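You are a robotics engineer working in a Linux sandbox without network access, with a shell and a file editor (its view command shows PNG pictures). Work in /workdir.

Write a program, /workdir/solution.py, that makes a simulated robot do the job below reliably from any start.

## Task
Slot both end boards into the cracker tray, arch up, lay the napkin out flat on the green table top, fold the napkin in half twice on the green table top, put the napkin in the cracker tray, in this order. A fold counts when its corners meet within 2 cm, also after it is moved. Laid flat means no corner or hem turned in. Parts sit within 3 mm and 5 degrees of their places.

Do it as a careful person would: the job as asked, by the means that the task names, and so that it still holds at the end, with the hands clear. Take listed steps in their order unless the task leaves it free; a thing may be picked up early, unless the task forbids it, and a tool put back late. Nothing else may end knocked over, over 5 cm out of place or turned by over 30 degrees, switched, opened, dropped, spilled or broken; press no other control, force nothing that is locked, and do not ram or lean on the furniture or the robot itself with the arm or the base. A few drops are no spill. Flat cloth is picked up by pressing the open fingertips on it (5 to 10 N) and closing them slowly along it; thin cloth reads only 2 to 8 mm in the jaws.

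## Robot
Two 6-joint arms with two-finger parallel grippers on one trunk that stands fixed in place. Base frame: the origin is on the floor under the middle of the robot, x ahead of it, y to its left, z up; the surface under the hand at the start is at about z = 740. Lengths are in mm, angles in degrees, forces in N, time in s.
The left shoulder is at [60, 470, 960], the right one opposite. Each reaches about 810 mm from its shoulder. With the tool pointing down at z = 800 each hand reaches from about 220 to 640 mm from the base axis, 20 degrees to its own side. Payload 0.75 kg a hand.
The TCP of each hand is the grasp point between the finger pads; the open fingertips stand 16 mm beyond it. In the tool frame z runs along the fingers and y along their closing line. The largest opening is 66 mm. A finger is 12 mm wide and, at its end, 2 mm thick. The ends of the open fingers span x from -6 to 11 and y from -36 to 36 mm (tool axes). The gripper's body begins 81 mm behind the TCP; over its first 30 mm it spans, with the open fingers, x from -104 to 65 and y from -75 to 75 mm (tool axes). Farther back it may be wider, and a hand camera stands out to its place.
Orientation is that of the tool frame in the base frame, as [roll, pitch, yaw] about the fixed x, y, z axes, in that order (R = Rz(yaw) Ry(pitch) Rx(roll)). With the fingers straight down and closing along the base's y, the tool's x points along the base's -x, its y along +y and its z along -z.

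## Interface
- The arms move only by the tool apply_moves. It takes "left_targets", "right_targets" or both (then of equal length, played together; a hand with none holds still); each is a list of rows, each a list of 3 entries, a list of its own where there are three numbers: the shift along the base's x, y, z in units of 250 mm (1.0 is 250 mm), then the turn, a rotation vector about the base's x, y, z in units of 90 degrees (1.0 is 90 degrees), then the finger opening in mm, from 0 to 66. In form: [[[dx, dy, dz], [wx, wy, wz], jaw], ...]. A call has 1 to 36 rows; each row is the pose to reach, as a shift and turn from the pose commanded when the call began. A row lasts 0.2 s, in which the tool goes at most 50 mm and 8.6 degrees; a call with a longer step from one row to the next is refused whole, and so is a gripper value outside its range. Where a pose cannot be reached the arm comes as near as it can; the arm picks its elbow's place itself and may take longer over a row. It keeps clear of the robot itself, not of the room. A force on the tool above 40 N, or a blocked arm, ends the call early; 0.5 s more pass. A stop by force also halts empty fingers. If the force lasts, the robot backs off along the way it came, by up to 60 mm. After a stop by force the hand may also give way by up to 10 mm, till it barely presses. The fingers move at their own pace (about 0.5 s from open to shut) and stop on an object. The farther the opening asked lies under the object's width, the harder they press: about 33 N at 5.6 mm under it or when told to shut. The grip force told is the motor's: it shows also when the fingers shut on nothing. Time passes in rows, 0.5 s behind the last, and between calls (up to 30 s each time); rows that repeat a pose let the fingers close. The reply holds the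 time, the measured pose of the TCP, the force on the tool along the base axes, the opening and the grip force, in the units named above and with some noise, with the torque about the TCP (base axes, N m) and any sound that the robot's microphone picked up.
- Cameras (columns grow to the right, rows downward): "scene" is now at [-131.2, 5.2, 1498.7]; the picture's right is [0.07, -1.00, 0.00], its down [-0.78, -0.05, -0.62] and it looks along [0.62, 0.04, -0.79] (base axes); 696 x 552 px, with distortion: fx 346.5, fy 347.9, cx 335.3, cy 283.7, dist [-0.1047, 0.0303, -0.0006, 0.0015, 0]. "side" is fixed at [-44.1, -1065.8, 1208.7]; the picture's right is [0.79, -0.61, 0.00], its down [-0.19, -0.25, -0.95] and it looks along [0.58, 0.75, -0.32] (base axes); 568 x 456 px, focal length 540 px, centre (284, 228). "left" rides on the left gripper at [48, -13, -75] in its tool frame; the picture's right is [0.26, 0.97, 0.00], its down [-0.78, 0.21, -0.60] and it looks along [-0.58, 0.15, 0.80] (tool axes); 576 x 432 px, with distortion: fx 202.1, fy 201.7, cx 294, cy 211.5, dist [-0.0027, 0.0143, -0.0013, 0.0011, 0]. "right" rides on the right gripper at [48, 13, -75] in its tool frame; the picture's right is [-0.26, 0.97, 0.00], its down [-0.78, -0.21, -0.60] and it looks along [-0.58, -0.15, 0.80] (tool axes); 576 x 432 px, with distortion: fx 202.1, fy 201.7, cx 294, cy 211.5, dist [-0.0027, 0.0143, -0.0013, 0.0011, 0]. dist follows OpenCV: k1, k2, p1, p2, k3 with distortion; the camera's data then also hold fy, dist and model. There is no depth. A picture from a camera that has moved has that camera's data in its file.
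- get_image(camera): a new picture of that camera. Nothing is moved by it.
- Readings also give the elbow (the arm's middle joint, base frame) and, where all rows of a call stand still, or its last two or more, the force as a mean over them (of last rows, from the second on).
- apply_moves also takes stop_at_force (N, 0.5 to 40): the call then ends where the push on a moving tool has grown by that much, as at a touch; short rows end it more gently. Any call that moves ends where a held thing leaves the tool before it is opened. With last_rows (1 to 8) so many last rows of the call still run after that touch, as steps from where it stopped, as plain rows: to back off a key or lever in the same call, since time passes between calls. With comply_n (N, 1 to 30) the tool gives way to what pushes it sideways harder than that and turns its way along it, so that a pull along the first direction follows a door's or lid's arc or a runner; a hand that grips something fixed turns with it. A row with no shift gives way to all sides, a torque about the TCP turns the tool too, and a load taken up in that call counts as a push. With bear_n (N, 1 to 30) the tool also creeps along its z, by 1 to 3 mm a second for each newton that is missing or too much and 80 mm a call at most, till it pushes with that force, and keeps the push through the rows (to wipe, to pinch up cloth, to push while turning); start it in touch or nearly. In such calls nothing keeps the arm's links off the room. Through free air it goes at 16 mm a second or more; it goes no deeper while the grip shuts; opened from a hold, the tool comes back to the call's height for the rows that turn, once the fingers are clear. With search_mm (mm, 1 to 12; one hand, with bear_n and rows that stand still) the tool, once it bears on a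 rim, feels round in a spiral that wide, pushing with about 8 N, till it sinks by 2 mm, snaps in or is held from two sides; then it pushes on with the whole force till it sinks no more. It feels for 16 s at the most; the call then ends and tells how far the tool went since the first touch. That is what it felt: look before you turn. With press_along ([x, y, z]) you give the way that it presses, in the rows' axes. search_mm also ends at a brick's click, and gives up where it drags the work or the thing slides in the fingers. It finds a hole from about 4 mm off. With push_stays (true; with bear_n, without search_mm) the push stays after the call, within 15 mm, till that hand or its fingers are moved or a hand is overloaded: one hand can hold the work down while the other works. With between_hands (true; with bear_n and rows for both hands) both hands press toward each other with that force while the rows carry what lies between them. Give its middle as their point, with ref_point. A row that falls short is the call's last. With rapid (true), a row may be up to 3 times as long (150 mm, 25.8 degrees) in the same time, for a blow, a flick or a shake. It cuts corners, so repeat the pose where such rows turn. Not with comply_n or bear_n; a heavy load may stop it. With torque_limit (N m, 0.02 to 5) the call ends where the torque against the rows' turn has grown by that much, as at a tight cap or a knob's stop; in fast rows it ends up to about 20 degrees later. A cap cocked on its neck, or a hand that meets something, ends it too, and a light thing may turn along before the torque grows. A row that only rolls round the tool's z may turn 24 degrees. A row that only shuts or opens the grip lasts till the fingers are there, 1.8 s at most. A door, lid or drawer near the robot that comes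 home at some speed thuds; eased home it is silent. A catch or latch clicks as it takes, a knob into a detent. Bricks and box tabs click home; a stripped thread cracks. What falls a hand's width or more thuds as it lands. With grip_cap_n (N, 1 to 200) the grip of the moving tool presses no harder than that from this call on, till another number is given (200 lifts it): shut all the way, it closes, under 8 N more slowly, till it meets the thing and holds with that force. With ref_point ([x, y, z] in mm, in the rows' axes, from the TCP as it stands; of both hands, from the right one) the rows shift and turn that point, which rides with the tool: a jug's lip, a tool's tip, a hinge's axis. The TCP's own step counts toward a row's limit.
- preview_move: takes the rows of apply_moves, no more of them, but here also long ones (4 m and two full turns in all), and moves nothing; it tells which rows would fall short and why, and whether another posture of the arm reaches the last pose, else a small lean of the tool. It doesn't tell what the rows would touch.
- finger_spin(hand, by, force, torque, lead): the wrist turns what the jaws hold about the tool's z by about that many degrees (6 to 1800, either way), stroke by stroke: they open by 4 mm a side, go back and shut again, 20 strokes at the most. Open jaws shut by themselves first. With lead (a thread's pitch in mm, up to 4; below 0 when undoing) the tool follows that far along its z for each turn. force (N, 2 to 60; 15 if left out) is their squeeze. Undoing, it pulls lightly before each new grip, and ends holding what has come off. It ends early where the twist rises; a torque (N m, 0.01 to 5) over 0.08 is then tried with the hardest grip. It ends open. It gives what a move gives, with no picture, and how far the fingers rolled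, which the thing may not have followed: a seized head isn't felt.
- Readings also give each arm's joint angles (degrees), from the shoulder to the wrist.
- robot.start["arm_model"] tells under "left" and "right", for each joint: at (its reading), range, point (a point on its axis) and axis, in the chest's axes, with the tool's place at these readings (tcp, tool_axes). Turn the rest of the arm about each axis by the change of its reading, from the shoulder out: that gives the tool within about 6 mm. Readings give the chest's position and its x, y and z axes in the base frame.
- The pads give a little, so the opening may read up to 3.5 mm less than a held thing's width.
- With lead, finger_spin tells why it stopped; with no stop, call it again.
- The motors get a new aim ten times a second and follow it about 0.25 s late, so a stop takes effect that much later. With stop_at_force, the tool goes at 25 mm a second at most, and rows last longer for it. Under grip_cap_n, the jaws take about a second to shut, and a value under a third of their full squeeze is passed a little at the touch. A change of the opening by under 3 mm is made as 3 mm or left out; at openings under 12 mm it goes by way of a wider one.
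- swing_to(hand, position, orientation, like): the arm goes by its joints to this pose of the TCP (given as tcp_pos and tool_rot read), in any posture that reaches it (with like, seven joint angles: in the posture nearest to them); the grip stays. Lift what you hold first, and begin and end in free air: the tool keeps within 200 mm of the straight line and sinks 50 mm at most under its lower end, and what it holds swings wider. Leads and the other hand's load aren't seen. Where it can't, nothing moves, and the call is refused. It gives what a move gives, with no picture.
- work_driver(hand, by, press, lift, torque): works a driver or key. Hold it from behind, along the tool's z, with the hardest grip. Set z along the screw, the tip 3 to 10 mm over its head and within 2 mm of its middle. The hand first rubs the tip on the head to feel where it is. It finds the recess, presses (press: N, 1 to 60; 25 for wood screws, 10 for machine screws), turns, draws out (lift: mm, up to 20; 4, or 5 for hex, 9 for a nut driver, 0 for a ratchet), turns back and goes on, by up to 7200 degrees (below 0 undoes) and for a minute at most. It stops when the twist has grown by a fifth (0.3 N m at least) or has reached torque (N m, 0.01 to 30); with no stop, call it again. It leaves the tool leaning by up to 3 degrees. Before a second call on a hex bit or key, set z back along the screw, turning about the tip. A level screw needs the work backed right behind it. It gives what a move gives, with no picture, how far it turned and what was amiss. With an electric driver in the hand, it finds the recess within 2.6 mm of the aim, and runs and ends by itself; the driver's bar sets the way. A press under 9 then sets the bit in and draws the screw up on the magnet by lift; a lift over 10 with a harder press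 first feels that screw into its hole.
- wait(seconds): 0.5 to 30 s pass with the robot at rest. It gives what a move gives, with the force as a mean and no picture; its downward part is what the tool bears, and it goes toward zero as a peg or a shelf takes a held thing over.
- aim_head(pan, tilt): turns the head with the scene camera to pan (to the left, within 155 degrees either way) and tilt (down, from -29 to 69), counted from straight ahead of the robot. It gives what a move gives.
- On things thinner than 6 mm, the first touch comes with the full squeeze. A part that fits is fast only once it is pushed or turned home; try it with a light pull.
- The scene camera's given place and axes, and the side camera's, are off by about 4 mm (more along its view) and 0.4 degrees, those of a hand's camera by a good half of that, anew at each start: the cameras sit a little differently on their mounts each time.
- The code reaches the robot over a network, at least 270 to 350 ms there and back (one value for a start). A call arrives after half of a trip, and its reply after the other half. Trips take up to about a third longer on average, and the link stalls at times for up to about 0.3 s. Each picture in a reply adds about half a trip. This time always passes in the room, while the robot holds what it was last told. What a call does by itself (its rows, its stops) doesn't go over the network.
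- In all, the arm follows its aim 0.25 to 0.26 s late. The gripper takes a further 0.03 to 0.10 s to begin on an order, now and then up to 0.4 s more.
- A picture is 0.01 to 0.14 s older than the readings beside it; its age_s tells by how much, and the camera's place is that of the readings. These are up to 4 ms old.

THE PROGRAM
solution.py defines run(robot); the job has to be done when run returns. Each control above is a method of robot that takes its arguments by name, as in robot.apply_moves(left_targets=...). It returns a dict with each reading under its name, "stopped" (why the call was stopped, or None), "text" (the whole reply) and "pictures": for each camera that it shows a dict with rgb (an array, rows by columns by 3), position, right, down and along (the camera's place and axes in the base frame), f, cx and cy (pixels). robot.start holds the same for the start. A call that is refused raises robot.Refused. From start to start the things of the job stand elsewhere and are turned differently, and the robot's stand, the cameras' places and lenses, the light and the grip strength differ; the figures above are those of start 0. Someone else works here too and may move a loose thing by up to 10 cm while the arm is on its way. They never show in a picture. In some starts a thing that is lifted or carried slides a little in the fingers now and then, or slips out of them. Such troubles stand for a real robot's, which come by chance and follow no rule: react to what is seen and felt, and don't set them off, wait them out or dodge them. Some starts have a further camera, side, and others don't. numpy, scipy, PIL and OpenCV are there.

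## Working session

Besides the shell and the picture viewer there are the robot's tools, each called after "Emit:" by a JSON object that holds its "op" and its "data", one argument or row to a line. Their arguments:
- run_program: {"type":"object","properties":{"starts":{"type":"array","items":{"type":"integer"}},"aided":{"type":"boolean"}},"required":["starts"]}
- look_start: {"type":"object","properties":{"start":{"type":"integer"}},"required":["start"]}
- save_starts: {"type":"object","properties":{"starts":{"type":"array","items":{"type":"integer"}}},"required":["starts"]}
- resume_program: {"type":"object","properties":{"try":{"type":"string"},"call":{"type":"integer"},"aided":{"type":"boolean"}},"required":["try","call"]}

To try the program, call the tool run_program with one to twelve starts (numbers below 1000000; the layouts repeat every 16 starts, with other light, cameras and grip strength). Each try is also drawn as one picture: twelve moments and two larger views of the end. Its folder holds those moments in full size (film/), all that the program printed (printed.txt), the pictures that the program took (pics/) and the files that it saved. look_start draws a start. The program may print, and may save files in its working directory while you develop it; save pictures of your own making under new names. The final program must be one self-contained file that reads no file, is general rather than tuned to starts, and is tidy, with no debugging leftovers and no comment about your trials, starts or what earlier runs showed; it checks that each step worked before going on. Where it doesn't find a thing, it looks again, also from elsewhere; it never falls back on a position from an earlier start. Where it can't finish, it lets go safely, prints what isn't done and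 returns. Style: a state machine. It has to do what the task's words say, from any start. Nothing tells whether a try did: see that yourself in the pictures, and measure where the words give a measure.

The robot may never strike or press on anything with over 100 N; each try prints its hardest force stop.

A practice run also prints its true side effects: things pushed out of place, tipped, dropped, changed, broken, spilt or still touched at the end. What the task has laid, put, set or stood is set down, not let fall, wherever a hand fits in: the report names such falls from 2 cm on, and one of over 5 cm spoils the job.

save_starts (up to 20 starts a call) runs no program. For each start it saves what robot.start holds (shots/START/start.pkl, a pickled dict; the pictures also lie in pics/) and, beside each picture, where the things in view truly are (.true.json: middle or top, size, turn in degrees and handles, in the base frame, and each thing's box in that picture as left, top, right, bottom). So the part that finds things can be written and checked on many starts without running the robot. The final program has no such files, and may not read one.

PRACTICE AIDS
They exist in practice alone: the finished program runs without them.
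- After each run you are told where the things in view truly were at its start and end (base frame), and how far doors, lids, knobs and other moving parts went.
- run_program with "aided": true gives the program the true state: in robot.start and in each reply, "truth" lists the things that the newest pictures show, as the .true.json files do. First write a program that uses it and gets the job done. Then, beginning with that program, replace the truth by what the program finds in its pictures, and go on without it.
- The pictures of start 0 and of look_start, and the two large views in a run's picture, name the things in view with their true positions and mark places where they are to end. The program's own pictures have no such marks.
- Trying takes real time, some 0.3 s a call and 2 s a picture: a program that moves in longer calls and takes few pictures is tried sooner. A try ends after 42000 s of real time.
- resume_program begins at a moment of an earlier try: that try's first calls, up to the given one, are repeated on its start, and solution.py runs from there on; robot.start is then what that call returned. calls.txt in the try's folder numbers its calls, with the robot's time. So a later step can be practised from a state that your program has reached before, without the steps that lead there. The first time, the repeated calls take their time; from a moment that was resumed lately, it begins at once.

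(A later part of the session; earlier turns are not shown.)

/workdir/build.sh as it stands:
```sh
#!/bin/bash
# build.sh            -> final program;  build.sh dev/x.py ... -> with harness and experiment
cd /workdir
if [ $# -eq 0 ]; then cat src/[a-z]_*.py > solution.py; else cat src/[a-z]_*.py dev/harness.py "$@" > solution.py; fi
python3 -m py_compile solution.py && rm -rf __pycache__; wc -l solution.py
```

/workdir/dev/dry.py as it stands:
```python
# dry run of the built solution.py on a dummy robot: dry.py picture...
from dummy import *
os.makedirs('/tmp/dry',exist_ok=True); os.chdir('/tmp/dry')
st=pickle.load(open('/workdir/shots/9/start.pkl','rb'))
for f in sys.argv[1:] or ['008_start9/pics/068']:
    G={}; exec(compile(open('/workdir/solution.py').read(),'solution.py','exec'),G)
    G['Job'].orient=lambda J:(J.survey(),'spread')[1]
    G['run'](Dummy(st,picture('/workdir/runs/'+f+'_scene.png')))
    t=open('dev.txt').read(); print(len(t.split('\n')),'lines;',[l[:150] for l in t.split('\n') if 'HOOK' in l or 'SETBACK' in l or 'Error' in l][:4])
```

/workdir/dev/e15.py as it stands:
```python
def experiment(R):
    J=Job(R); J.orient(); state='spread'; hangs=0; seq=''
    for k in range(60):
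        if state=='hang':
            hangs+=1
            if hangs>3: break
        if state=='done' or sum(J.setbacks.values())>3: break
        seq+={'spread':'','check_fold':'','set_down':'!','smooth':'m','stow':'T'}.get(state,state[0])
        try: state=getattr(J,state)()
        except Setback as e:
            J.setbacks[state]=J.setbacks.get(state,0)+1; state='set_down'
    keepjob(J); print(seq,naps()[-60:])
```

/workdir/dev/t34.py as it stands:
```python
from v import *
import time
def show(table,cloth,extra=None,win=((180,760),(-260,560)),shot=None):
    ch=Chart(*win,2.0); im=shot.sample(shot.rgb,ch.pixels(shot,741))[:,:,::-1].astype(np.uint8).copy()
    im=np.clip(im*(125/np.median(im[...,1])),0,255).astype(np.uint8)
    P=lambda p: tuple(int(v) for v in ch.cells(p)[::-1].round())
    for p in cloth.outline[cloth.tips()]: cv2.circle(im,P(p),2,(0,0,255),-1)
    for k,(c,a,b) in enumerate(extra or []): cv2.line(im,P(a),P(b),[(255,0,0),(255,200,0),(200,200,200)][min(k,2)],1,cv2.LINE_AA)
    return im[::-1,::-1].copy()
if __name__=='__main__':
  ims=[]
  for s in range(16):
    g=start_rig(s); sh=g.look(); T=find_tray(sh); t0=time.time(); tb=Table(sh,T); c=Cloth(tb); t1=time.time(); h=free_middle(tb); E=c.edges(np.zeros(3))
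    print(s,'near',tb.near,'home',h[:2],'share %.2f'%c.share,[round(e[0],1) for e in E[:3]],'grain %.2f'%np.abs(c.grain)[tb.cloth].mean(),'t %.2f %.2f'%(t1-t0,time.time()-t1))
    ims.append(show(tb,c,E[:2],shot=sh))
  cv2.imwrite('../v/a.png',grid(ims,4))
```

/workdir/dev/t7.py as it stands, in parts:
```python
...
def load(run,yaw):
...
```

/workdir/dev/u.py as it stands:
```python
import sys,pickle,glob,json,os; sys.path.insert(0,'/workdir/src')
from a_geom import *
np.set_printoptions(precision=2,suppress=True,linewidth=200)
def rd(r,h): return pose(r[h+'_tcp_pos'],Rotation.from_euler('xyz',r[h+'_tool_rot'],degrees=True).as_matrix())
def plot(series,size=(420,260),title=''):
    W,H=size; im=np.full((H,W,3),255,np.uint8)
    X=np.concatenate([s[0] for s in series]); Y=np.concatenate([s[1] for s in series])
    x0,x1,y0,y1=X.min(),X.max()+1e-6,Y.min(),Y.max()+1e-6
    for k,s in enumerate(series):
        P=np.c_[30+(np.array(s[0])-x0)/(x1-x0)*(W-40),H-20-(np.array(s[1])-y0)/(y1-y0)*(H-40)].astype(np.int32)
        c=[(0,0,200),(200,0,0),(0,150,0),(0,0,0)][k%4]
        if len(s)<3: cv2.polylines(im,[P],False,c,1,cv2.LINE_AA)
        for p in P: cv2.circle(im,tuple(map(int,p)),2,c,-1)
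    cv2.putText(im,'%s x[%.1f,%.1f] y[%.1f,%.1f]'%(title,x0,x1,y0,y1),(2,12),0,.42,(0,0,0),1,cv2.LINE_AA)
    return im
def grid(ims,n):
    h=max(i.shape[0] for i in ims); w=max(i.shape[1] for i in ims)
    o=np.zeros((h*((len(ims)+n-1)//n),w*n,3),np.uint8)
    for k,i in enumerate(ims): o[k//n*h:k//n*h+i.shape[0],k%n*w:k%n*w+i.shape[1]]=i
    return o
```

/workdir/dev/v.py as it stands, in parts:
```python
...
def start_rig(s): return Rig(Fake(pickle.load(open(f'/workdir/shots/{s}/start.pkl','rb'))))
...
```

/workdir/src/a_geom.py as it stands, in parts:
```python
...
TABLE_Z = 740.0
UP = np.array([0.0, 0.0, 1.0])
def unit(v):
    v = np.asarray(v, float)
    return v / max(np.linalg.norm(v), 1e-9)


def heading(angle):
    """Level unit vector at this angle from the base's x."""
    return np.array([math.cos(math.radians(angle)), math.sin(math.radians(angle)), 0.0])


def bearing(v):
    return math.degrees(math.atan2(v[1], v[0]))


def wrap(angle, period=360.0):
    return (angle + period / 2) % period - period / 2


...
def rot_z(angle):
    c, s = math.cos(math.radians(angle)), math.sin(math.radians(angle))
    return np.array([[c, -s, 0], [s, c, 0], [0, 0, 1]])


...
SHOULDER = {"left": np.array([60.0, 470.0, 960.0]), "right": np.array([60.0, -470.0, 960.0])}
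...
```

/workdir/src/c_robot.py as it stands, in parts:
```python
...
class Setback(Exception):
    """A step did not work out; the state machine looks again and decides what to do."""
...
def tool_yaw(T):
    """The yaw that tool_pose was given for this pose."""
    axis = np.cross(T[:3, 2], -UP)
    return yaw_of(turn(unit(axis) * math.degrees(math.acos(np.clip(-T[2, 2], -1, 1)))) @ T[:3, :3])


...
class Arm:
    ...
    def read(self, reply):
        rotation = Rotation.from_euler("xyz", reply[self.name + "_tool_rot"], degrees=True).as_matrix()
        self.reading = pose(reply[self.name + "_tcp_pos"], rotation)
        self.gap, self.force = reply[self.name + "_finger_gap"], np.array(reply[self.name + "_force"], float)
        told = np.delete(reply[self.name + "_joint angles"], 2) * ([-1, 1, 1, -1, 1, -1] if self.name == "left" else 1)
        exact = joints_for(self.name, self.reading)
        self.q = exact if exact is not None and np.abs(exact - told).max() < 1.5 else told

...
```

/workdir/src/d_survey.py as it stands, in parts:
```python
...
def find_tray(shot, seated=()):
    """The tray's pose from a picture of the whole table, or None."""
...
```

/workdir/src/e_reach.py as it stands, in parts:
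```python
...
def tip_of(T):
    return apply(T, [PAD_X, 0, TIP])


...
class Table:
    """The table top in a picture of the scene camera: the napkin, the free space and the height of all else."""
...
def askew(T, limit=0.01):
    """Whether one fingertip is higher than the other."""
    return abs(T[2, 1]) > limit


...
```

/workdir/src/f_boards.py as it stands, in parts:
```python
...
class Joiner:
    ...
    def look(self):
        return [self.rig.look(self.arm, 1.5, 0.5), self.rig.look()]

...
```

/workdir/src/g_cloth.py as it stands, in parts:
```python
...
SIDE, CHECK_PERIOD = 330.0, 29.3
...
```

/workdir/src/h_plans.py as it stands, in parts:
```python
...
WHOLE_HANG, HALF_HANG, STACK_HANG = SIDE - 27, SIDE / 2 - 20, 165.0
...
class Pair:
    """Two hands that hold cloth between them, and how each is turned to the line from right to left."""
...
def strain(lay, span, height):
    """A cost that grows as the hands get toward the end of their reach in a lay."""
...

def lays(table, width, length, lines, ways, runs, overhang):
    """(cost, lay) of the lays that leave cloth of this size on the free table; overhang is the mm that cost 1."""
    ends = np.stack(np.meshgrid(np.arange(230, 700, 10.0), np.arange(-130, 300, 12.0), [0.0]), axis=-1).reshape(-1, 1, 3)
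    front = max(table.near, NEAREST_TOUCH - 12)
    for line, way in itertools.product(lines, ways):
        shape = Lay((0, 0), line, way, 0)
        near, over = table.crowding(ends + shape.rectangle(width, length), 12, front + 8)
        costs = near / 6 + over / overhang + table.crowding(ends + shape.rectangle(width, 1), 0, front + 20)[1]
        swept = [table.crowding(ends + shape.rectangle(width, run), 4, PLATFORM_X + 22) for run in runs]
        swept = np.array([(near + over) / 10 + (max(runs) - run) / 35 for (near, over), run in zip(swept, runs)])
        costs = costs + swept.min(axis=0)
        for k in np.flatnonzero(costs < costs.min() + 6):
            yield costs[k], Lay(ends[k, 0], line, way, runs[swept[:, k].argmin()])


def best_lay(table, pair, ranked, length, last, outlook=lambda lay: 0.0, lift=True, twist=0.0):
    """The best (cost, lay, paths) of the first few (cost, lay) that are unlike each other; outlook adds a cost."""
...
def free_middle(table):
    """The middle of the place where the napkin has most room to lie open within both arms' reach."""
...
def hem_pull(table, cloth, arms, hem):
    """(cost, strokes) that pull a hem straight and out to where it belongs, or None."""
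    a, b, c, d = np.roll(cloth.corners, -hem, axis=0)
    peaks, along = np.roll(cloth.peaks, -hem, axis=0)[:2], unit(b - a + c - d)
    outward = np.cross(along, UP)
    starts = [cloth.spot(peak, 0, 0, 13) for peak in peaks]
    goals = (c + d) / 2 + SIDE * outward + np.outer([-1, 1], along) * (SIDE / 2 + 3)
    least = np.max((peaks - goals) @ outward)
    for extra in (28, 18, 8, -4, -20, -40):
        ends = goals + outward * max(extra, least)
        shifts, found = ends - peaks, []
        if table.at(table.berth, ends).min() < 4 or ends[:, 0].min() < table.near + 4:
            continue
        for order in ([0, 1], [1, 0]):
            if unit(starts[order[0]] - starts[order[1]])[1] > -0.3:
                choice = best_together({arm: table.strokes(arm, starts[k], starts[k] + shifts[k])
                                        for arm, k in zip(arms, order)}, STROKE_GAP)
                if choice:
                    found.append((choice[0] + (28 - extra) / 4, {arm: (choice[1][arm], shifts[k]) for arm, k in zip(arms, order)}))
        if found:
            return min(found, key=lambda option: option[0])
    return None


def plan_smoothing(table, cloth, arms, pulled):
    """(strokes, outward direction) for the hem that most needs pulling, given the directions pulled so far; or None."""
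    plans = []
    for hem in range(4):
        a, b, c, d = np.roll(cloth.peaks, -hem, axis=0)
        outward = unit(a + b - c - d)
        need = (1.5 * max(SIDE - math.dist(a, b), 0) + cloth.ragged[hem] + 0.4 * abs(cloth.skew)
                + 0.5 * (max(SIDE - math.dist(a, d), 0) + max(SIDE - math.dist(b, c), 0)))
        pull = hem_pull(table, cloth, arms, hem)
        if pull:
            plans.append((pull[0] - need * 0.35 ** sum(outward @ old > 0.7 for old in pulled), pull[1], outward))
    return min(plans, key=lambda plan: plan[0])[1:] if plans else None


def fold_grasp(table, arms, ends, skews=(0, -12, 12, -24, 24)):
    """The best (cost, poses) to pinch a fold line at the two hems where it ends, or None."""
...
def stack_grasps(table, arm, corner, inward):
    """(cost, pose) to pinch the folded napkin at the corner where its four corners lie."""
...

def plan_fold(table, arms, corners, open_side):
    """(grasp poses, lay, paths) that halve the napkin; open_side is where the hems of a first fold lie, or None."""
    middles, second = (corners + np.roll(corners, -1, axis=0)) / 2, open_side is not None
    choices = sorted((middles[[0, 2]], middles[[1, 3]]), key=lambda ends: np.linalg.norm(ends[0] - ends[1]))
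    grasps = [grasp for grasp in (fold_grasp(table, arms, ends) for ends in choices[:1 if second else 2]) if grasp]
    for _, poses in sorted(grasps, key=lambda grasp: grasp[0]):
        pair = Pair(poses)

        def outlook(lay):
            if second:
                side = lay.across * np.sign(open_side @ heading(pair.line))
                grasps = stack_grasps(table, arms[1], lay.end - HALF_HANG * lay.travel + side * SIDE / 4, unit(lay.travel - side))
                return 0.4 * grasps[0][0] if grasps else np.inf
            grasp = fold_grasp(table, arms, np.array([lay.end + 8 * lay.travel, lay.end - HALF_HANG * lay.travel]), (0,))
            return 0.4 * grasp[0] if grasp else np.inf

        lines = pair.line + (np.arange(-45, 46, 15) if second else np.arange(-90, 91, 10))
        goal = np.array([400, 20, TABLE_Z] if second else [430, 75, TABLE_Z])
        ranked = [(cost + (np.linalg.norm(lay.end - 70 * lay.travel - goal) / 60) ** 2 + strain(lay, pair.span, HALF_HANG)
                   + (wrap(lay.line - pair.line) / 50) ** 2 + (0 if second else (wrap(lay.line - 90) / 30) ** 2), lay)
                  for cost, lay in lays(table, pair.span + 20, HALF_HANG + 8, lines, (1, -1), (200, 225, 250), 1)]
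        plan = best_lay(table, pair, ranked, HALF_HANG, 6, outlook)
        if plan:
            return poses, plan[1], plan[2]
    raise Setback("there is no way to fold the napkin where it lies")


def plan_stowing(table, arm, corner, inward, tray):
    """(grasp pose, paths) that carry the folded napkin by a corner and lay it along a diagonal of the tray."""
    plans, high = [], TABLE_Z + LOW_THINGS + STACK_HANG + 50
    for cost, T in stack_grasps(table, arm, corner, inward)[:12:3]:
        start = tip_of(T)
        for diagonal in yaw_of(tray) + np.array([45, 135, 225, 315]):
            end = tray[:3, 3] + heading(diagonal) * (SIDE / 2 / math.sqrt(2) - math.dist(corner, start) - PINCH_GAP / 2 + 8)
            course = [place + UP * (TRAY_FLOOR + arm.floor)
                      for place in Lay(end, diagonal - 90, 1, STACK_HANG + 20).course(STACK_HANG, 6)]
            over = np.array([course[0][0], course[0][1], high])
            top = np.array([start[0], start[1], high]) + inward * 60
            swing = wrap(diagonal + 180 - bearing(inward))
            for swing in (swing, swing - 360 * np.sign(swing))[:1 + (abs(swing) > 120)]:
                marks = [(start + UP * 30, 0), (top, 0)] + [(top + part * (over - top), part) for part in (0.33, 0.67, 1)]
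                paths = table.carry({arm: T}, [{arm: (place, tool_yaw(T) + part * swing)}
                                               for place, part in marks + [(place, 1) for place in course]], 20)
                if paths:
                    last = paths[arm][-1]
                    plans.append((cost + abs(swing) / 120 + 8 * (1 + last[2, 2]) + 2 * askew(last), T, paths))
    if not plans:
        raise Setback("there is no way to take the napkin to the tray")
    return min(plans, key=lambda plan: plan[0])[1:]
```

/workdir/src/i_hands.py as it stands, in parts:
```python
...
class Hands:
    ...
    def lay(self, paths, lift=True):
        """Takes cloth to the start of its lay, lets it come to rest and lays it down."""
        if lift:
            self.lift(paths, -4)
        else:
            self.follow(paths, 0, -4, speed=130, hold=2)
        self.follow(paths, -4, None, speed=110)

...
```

```bash
cd /workdir; python3 - <<'E'
p='/workdir/src/h_plans.py'; s=open(p).read()
s=s.replace('''        need = (1.5 * max(SIDE - math.dist(a, b), 0) + cloth.ragged[hem] + 0.4 * abs(cloth.skew)
                + 0.5 * (max(SIDE - math.dist(a, d), 0) + max(SIDE - math.dist(b, c), 0)))
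        pull = hem_pull(table, cloth, arms, hem)
        if pull:
            plans.append((pull[0] - need * 0.35 ** sum(outward @ old > 0.7 for old in pulled), pull[1], outward))
''','''        pull = hem_pull(table, cloth, arms, hem)
        if pull and max(np.linalg.norm(shift) for _, shift in pull[1].values()) > 10:
            drawn = sum(shift @ outward for _, shift in pull[1].values())
            gain = (1.5 * max(SIDE - math.dist(a, b), 0) + cloth.ragged[hem] + 0.4 * abs(cloth.skew)
                    + 0.5 * min(max(2 * SIDE - math.dist(a, d) - math.dist(b, c), 0), 0.6 * drawn))
            plans.append((pull[0] - gain * 0.35 ** sum(outward @ old > 0.7 for old in pulled), pull[1], outward))
''')
s=s.replace("(28 - extra) / 4","(28 - extra) / 10")
open(p,'w').write(s)
E
cd dev; python3 - <<'E'
from u import *
L=pickle.load(open('/tmp/dry/log.pkl','rb'))
for k in (16,17,18):
    e=L[k]; print(k,len(e[1].get('left_targets',[])),np.round(e[2]['left_tcp_pos']),np.round(e[2]['left_joint angles']))
print(np.array([r[0] for r in L[18][1]['left_targets']])[::3]*250)
E
```

```text
16 2 [602.  -0. 768.] [41. 66.  0. 47. -0. 21.  0.]
17 4 [603.  -1. 862.] [41. 56.  0. 49. -0. 27.  0.]
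18 24 [ 267.  488. 1045.] [ -5. -27.   0. 119.  -0.  90.  -5.]
[[  -0.61    0.55   19.11]
 [ -21.8    43.45   43.77]
 [ -67.75  105.27   55.9 ]
 [-116.52  177.66   78.68]
 [-166.65  251.57  100.53]
 [-217.45  324.78  122.11]
 [-271.43  393.5   144.78]
 [-314.97  470.12  175.37]]
```

```bash
cd /workdir/dev; cat t35.py; cat > t37.py <<'E'
from v import *
import time,multiprocessing as mp
def pn(poses): return ' '.join('%s%s y%.0f l%.0f%s'%(a.name[0],tip_of(T)[:2].round().astype(int),tool_yaw(T),math.degrees(math.acos(min(-T[2,2],1))),'A'*bool(askew(T))) for a,T in poses.items())
def one(s):
    g=start_rig(s); sh=g.look(); tray=find_tray(sh,[]); t=Table(sh,tray); arms=(g.left,g.right); home=free_middle(t); out='%d near %d home %s'%(s,t.near,home[:2])
    C=home+np.array([[-1,-1,0],[1,-1,0],[1,1,0],[-1,1,0]])*165; sides=[]
    try:
        for f in (0,1):
            t0=time.time(); poses,lay,paths=plan_fold(t,arms,C,sides[0] if sides else None); P=Pair(poses)
            w=(P.span+20)/2; a,b=lay.end+12*lay.travel,lay.end-(HALF_HANG+6)*lay.travel
            C=np.array([a-w*lay.across,a+w*lay.across,b+w*lay.across,b-w*lay.across])[::lay.way]
            sides=[rot_z(lay.line-P.line)@x for x in sides]+[-lay.travel]
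            out+='\n   F%d %s -> %s trav %.0f run %d (%.0fs)'%(f+1,pn(poses),pn({a:p[-1] for a,p in paths.items()}),bearing(lay.travel),lay.run,time.time()-t0)
        k=np.argmax(C@sum(sides)); t0=time.time()
        T,paths=plan_stowing(t,g.right,C[k],unit(C[k-2]-C[k]),tray)
        out+='\n   S %s -> %s (%.0fs)'%(pn({g.right:T}),pn({g.right:paths[g.right][-1]}),time.time()-t0)
    except Setback as e: out+=' FAIL '+str(e)
    return out
if __name__=='__main__':
    with mp.Pool(4) as p: print('\n'.join(p.map(one,[int(a) for a in sys.argv[1:]] or range(16))))
E
nproc; OMP_NUM_THREADS=1 python3 t37.py
```

```text
from dummy import *
from t34 import show
st=pickle.load(open('/workdir/shots/9/start.pkl','rb')); ims=[]
for f in ['008_start9/pics/068','011_start9/pics/089','013_start9/pics/100','013_start9/pics/128']:
    D=Dummy(st,picture('/workdir/runs/'+f+'_scene.png')); J=Job(D); t=time.time()
    n=J.spread(); E=J.cloth.edges(np.zeros(3)); print(f,n,J.home,[round(e[0],1) for e in E[:3]],time.time()-t); ims.append(show(J.table,J.cloth,E[:2],shot=J.rig.look()))
    t=time.time()
    try: J.hang()
    except Setback as e: print('SETBACK',e)
    print(time.time()-t,D.t,J.leading,J.left.tip,J.right.tip)
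for s in (1,6,8):
    st=pickle.load(open(f'/workdir/shots/{s}/start.pkl','rb')); D=Dummy(st,st['pictures']['scene']); J=Job(D); J.park=lambda *a:None; t=time.time(); print(J.spread(),J.gather(),J.left.tip,time.time()-t)
cv2.imwrite('../v/a.png',grid(ims,4))
2
0 near 246 home [425.  50.]
   F1 l[425 205] y90 l0 r[ 425 -105] y-90 l0 -> l[360 229] y90 l0 r[360 -81] y-90 l0 trav 180 run 250 (12s)
   F2 l[506  74] y180 l15 r[363  74] y180 l25 -> l[452  86] y180 l0 r[308  86] y180 l30 trav 90 run 250 (7s)
   S r[434 -30] y-135 l10 -> r[ 446 -397] y-143 l0 (13s)
1 near 302 home [475. 158.] FAIL there is no way to fold the napkin where it lies
2 near 256 home [435.  50.]
   F1 l[435 205] y90 l0 r[ 435 -105] y-90 l0 -> l[360 229] y90 l0 r[360 -81] y-90 l0 trav 180 run 250 (12s)
   F2 l[506  74] y180 l15 r[363  74] y180 l25 -> l[452  86] y180 l0 r[308  86] y180 l30 trav 90 run 250 (7s)
   S r[434 -30] y-135 l10 -> r[ 460 -380] y-138 l0 (14s)
3 near 256 home [435.  74.]
   F1 l[435 229] y90 l0 r[435 -81] y-90 l0 -> l[360 229] y90 l0 r[360 -81] y-90 l0 trav 180 run 250 (11s)
   F2 l[506  74] y180 l15 r[363  74] y180 l25 -> l[442 -46] y180 l24A r[298 -46] y180 l24 trav -90 run 250 (10s)
   S r[405  80] y-90 l30 -> r[ 467 -228] y-95 l0 (11s)
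4 near 226 home [405. 110.]
   F1 l[405 265] y90 l0 r[405 -45] y-90 l0 -> l[480 217] y90 l0 r[480 -93] y-90 l6 trav 0 run 250 (12s)
   F2 l[487  62] y180 l15 r[344  62] y180 l25 -> l[442 -46] y180 l24A r[298 -46] y180 l24 trav -90 run 250 (11s)
   S r[323  77] y-135 l15 -> r[ 307 -223] y-132 l0 (14s)
5 near 248 home [425.  50.]
   F1 l[425 205] y90 l0 r[ 425 -105] y-90 l0 -> l[360 229] y90 l0 r[360 -81] y-90 l0 trav 180 run 250 (12s)
   F2 l[506  74] y180 l15 r[363  74] y180 l25 -> l[452  86] y180 l0 r[308  86] y180 l30 trav 90 run 250 (7s)
   S r[434 -30] y-135 l10 -> r[ 449 -372] y-142 l0 (13s)
6 near 224 home [395.  38.]
   F1 l[395 193] y90 l0 r[ 395 -117] y-90 l0 -> l[480 217] y90 l0 r[480 -93] y-90 l6 trav 0 run 250 (11s)
   F2 l[487  62] y180 l15 r[344  62] y180 l25 -> l[452  86] y180 l0 r[308  86] y180 l30 trav 90 run 250 (7s)
   S r[330 -34] y-45 l0 -> r[ 317 -376] y-39 l0 (13s)
7 near 296 home [475.  62.]
   F1 l[475 217] y90 l0 r[475 -88] y-90 l5 -> l[360 226] y90 l0 r[360 -78] y-90 l0 trav 180 run 250 (11s)
   F2 l[506  74] y180 l15 r[363  74] y180 l25 -> l[472  98] y180 l0 r[328  98] y180 l40A trav 90 run 250 (6s)
   S r[454 -18] y-135 l15 -> r[ 504 -390] y-133 l0 (12s)
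8 near 234 home [415.  74.]
   F1 l[415 229] y90 l0 r[415 -81] y-90 l0 -> l[360 229] y90 l0 r[360 -81] y-90 l0 trav 180 run 250 (10s)
   F2 l[506  74] y180 l15 r[363  74] y180 l25 -> l[442 -46] y180 l24A r[298 -46] y180 l24 trav -90 run 250 (10s)
   S r[405  80] y-90 l30 -> r[ 409 -214] y-87 l0 (13s)
9 near 218 home [395.  86.]
   F1 l[395 241] y90 l0 r[395 -69] y-90 l0 -> l[333 215] y100 l0 r[387 -91] y-80 l0 trav -170 run 250 (12s)
   F2 l[504  87] y-170 l15 r[363  62] y-170 l25 -> l[435 128] y-155 l6 r[305  68] y-155 l24 trav 115 run 250 (9s)
   S r[468  15] y-110 l25 -> r[ 403 -339] y-134 l0 (9s)
10 near 224 home [385. 110.]
   F1 l[385 265] y90 l0 r[385 -45] y-90 l0 -> l[480 217] y90 l0 r[480 -93] y-90 l6 trav 0 run 250 (11s)
   F2 l[487  62] y180 l15 r[344  62] y180 l25 -> l[452  86] y180 l0 r[308  86] y180 l30 trav 90 run 250 (7s)
   S r[330 -34] y-45 l0 -> r[ 317 -366] y-49 l0 (9s)
11 near 244 home [425.  50.]
   F1 l[425 205] y90 l0 r[ 425 -105] y-90 l0 -> l[360 229] y90 l0 r[360 -81] y-90 l0 trav 180 run 250 (9s)
   F2 l[506  74] y180 l15 r[363  74] y180 l25 -> l[472 110] y180 l0 r[328 110] y180 l40A trav 90 run 250 (10s)
   S r[454  -6] y-135 l15 -> r[ 436 -319] y-138 l0 (8s)
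12 near 246 home [425.  50.]
   F1 l[425 205] y90 l0 r[ 425 -105] y-90 l0 -> l[360 229] y90 l0 r[360 -81] y-90 l0 trav 180 run 250 (10s)
   F2 l[506  74] y180 l15 r[363  74] y180 l25 -> l[459 117] y-165 l0 r[321  79] y-165 l30 trav 105 run 250 (7s)
   S r[472   0] y-120 l20 -> r[ 446 -348] y-144 l0 (12s)
13 near 224 home [405.  86.]
   F1 l[405 241] y90 l0 r[405 -69] y-90 l0 -> l[480 241] y90 l0 r[480 -69] y-90 l6 trav 0 run 250 (8s)
   F2 l[487  86] y180 l5 r[348  87] y12 l25 -> l[477 -17] y-165 l32A r[343 -51] y27 l16A trav -75 run 250 (6s)
   S r[336  74] y-121 l15 -> r[ 323 -196] y-139 l0 (6s)
14 near 240 home [405.  62.]
   F1 l[405 217] y90 l0 r[405 -93] y-90 l0 -> l[480 217] y90 l0 r[480 -93] y-90 l6 trav 0 run 250 (10s)
   F2 l[487  62] y180 l15 r[344  62] y180 l25 -> l[452  86] y180 l0 r[308  86] y180 l30 trav 90 run 250 (3s)
   S r[330 -34] y-45 l0 -> r[ 370 -347] y-39 l0 (5s)
15 near 222 home [395. 158.] FAIL there is no way to fold the napkin where it lies
```

```bash
cd /workdir; python3 - <<'E'
p='/workdir/src/h_plans.py'; s=open(p).read()
s=s.replace('''def lays(table''','''def pinch_strain(name, point, ridge):
    """A rough cost of an arm's reach for a pinch whose ridge runs in this direction."""
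    x, y = (point - SHOULDER[name])[:2]
    along, across = abs(x * ridge[0] + y * ridge[1]), x * ridge[1] - y * ridge[0]
    return (max(math.hypot(max(along - 110, 0), across) - 550, 0) / 12) ** 2


def lays(table''',1)
a=s.index("def plan_fold"); b=s.index("def plan_stowing")
s=s[:a]+'''def next_fold(table, arms, lay, roughly):
    """The cost of pinching the napkin for its second fold after this lay."""
    ends = np.array([lay.end + 8 * lay.travel, lay.end - HALF_HANG * lay.travel])
    if roughly:
        return min(pinch_strain("left", left, lay.travel) + pinch_strain("right", right, lay.travel)
                   for left, right in (ends, ends[::-1]) if left[1] > right[1] - 45)
    grasp = fold_grasp(table, arms, ends, (0,))
    return 0.4 * grasp[0] if grasp else np.inf


def next_carry(table, arm, lay, side, roughly):
    """The cost of pinching the napkin's four corners after this lay, with the first fold's hems to this side."""
    corner, inward = lay.end - HALF_HANG * lay.travel + side * lay.across * SIDE / 4, unit(lay.travel - side * lay.across)
    if roughly:
        return pinch_strain(arm.name, corner + 50 * inward, np.cross(inward, UP)) / 4
    grasps = stack_grasps(table, arm, corner, inward)
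    return 0.4 * grasps[0][0] if grasps else np.inf


def plan_fold(table, arms, corners, open_side):
    """(grasp poses, lay, paths) that halve the napkin; open_side is where the hems of a first fold lie, or None."""
    middles, second = (corners + np.roll(corners, -1, axis=0)) / 2, open_side is not None
    choices = sorted((middles[[0, 2]], middles[[1, 3]]), key=lambda ends: np.linalg.norm(ends[0] - ends[1]))
    grasps = [grasp for grasp in (fold_grasp(table, arms, ends) for ends in choices[:1 if second else 2]) if grasp]
    for _, poses in sorted(grasps, key=lambda grasp: grasp[0]):
        pair = Pair(poses)

        def outlook(lay, roughly=False):
            if second:
                return next_carry(table, arms[1], lay, np.sign(open_side @ heading(pair.line)), roughly)
            return next_fold(table, arms, lay, roughly)

        lines = [line for line in pair.line + np.arange(-90, 91, 15) if -10 < wrap(line - 90) + 90 < 190]
        goal = np.array([400, 20, TABLE_Z] if second else [430, 75, TABLE_Z])
        ranked = [(cost + (np.linalg.norm(lay.end - 70 * lay.travel - goal) / 70) ** 2 + strain(lay, pair.span, HALF_HANG)
                   + (wrap(lay.line - pair.line) / 50) ** 2 + outlook(lay, True), lay)
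                  for cost, lay in lays(table, pair.span + 20, HALF_HANG + 8, lines, (1, -1), (200, 225, 250), 1)]
        plan = best_lay(table, pair, ranked, HALF_HANG, 6, outlook)
        if plan:
            return poses, plan[1], plan[2]
    raise Setback("there is no way to fold the napkin where it lies")


'''+s[b:]
open(p,'w').write(s)
E
cd dev; sed -i 's/mp.Pool(4)/mp.Pool(2)/' t37.py; OMP_NUM_THREADS=1 python3 t37.py 1 15 7 4 0 13
```

```text
1 near 302 home [475. 158.] FAIL there is no way to fold the napkin where it lies
15 near 222 home [395. 158.]
   F1 l[395 313] y90 l0 r[395   8] y-90 l5 -> l[562  26] y-0 l24A r[258  26] y-180 l6 trav -90 run 250 (3s)
   F2 l[410 162] y-90 l10 r[410  29] y90 l20 -> l[460 128] y-90 l36 r[460  -4] y90 l32A trav 0 run 250 (5s)
   S r[344 112] y-133 l30 -> r[ 322 -124] y-138 l0 (6s)
7 near 296 home [475.  62.]
   F1 l[475 217] y90 l0 r[475 -88] y-90 l5 -> l[321 209] y105 l0 r[399 -85] y-75 l0 trav -165 run 250 (4s)
   F2 l[501 100] y-165 l15 r[363  63] y-165 l25 -> l[469 129] y-165 l0 r[331  91] y-165 l30 trav 105 run 250 (4s)
   S r[482  11] y-120 l25 -> r[ 504 -390] y-133 l0 (6s)
4 near 226 home [405. 110.]
   F1 l[405 265] y90 l0 r[405 -45] y-90 l0 -> l[320 224] y105 l0 r[400 -76] y-75 l0 trav -165 run 250 (4s)
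   F2 l[501 112] y-165 l5 r[363  75] y15 l25 -> l[452 134] y180 l6 r[308 134] y-0 l24A trav 90 run 250 (6s)
   S r[434  18] y-135 l20 -> r[ 392 -299] y-132 l0 (7s)
0 near 246 home [425.  50.]
   F1 l[425 205] y90 l0 r[ 425 -105] y-90 l0 -> l[320 212] y105 l0 r[400 -88] y-75 l0 trav -165 run 250 (6s)
   F2 l[501 100] y-165 l15 r[363  63] y-165 l25 -> l[449 117] y-165 l0 r[311  79] y-165 l30 trav 105 run 250 (3s)
   S r[462   0] y-120 l20 -> r[ 446 -397] y-143 l0 (6s)
13 near 224 home [405.  86.]
   F1 l[405 241] y90 l0 r[405 -69] y-90 l0 -> l[300 212] y105 l12 r[380 -88] y-75 l24 trav -165 run 250 (3s)
   F2 l[481 100] y-165 l5 r[343  63] y15 l20 -> l[462 122] y180 l6 r[318 122] y-0 l24A trav 90 run 225 (5s)
   S r[444   6] y-135 l15 -> r[ 398 -282] y-139 l0 (6s)
```

```bash
cd /workdir; ./build.sh dev/trace.py dev/e15.py; cd dev; python3 dry.py 008_start9/pics/068
```

```text
2130 solution.py
hhh unseen
calls 45 sim 126 real 10
45 lines; []
```

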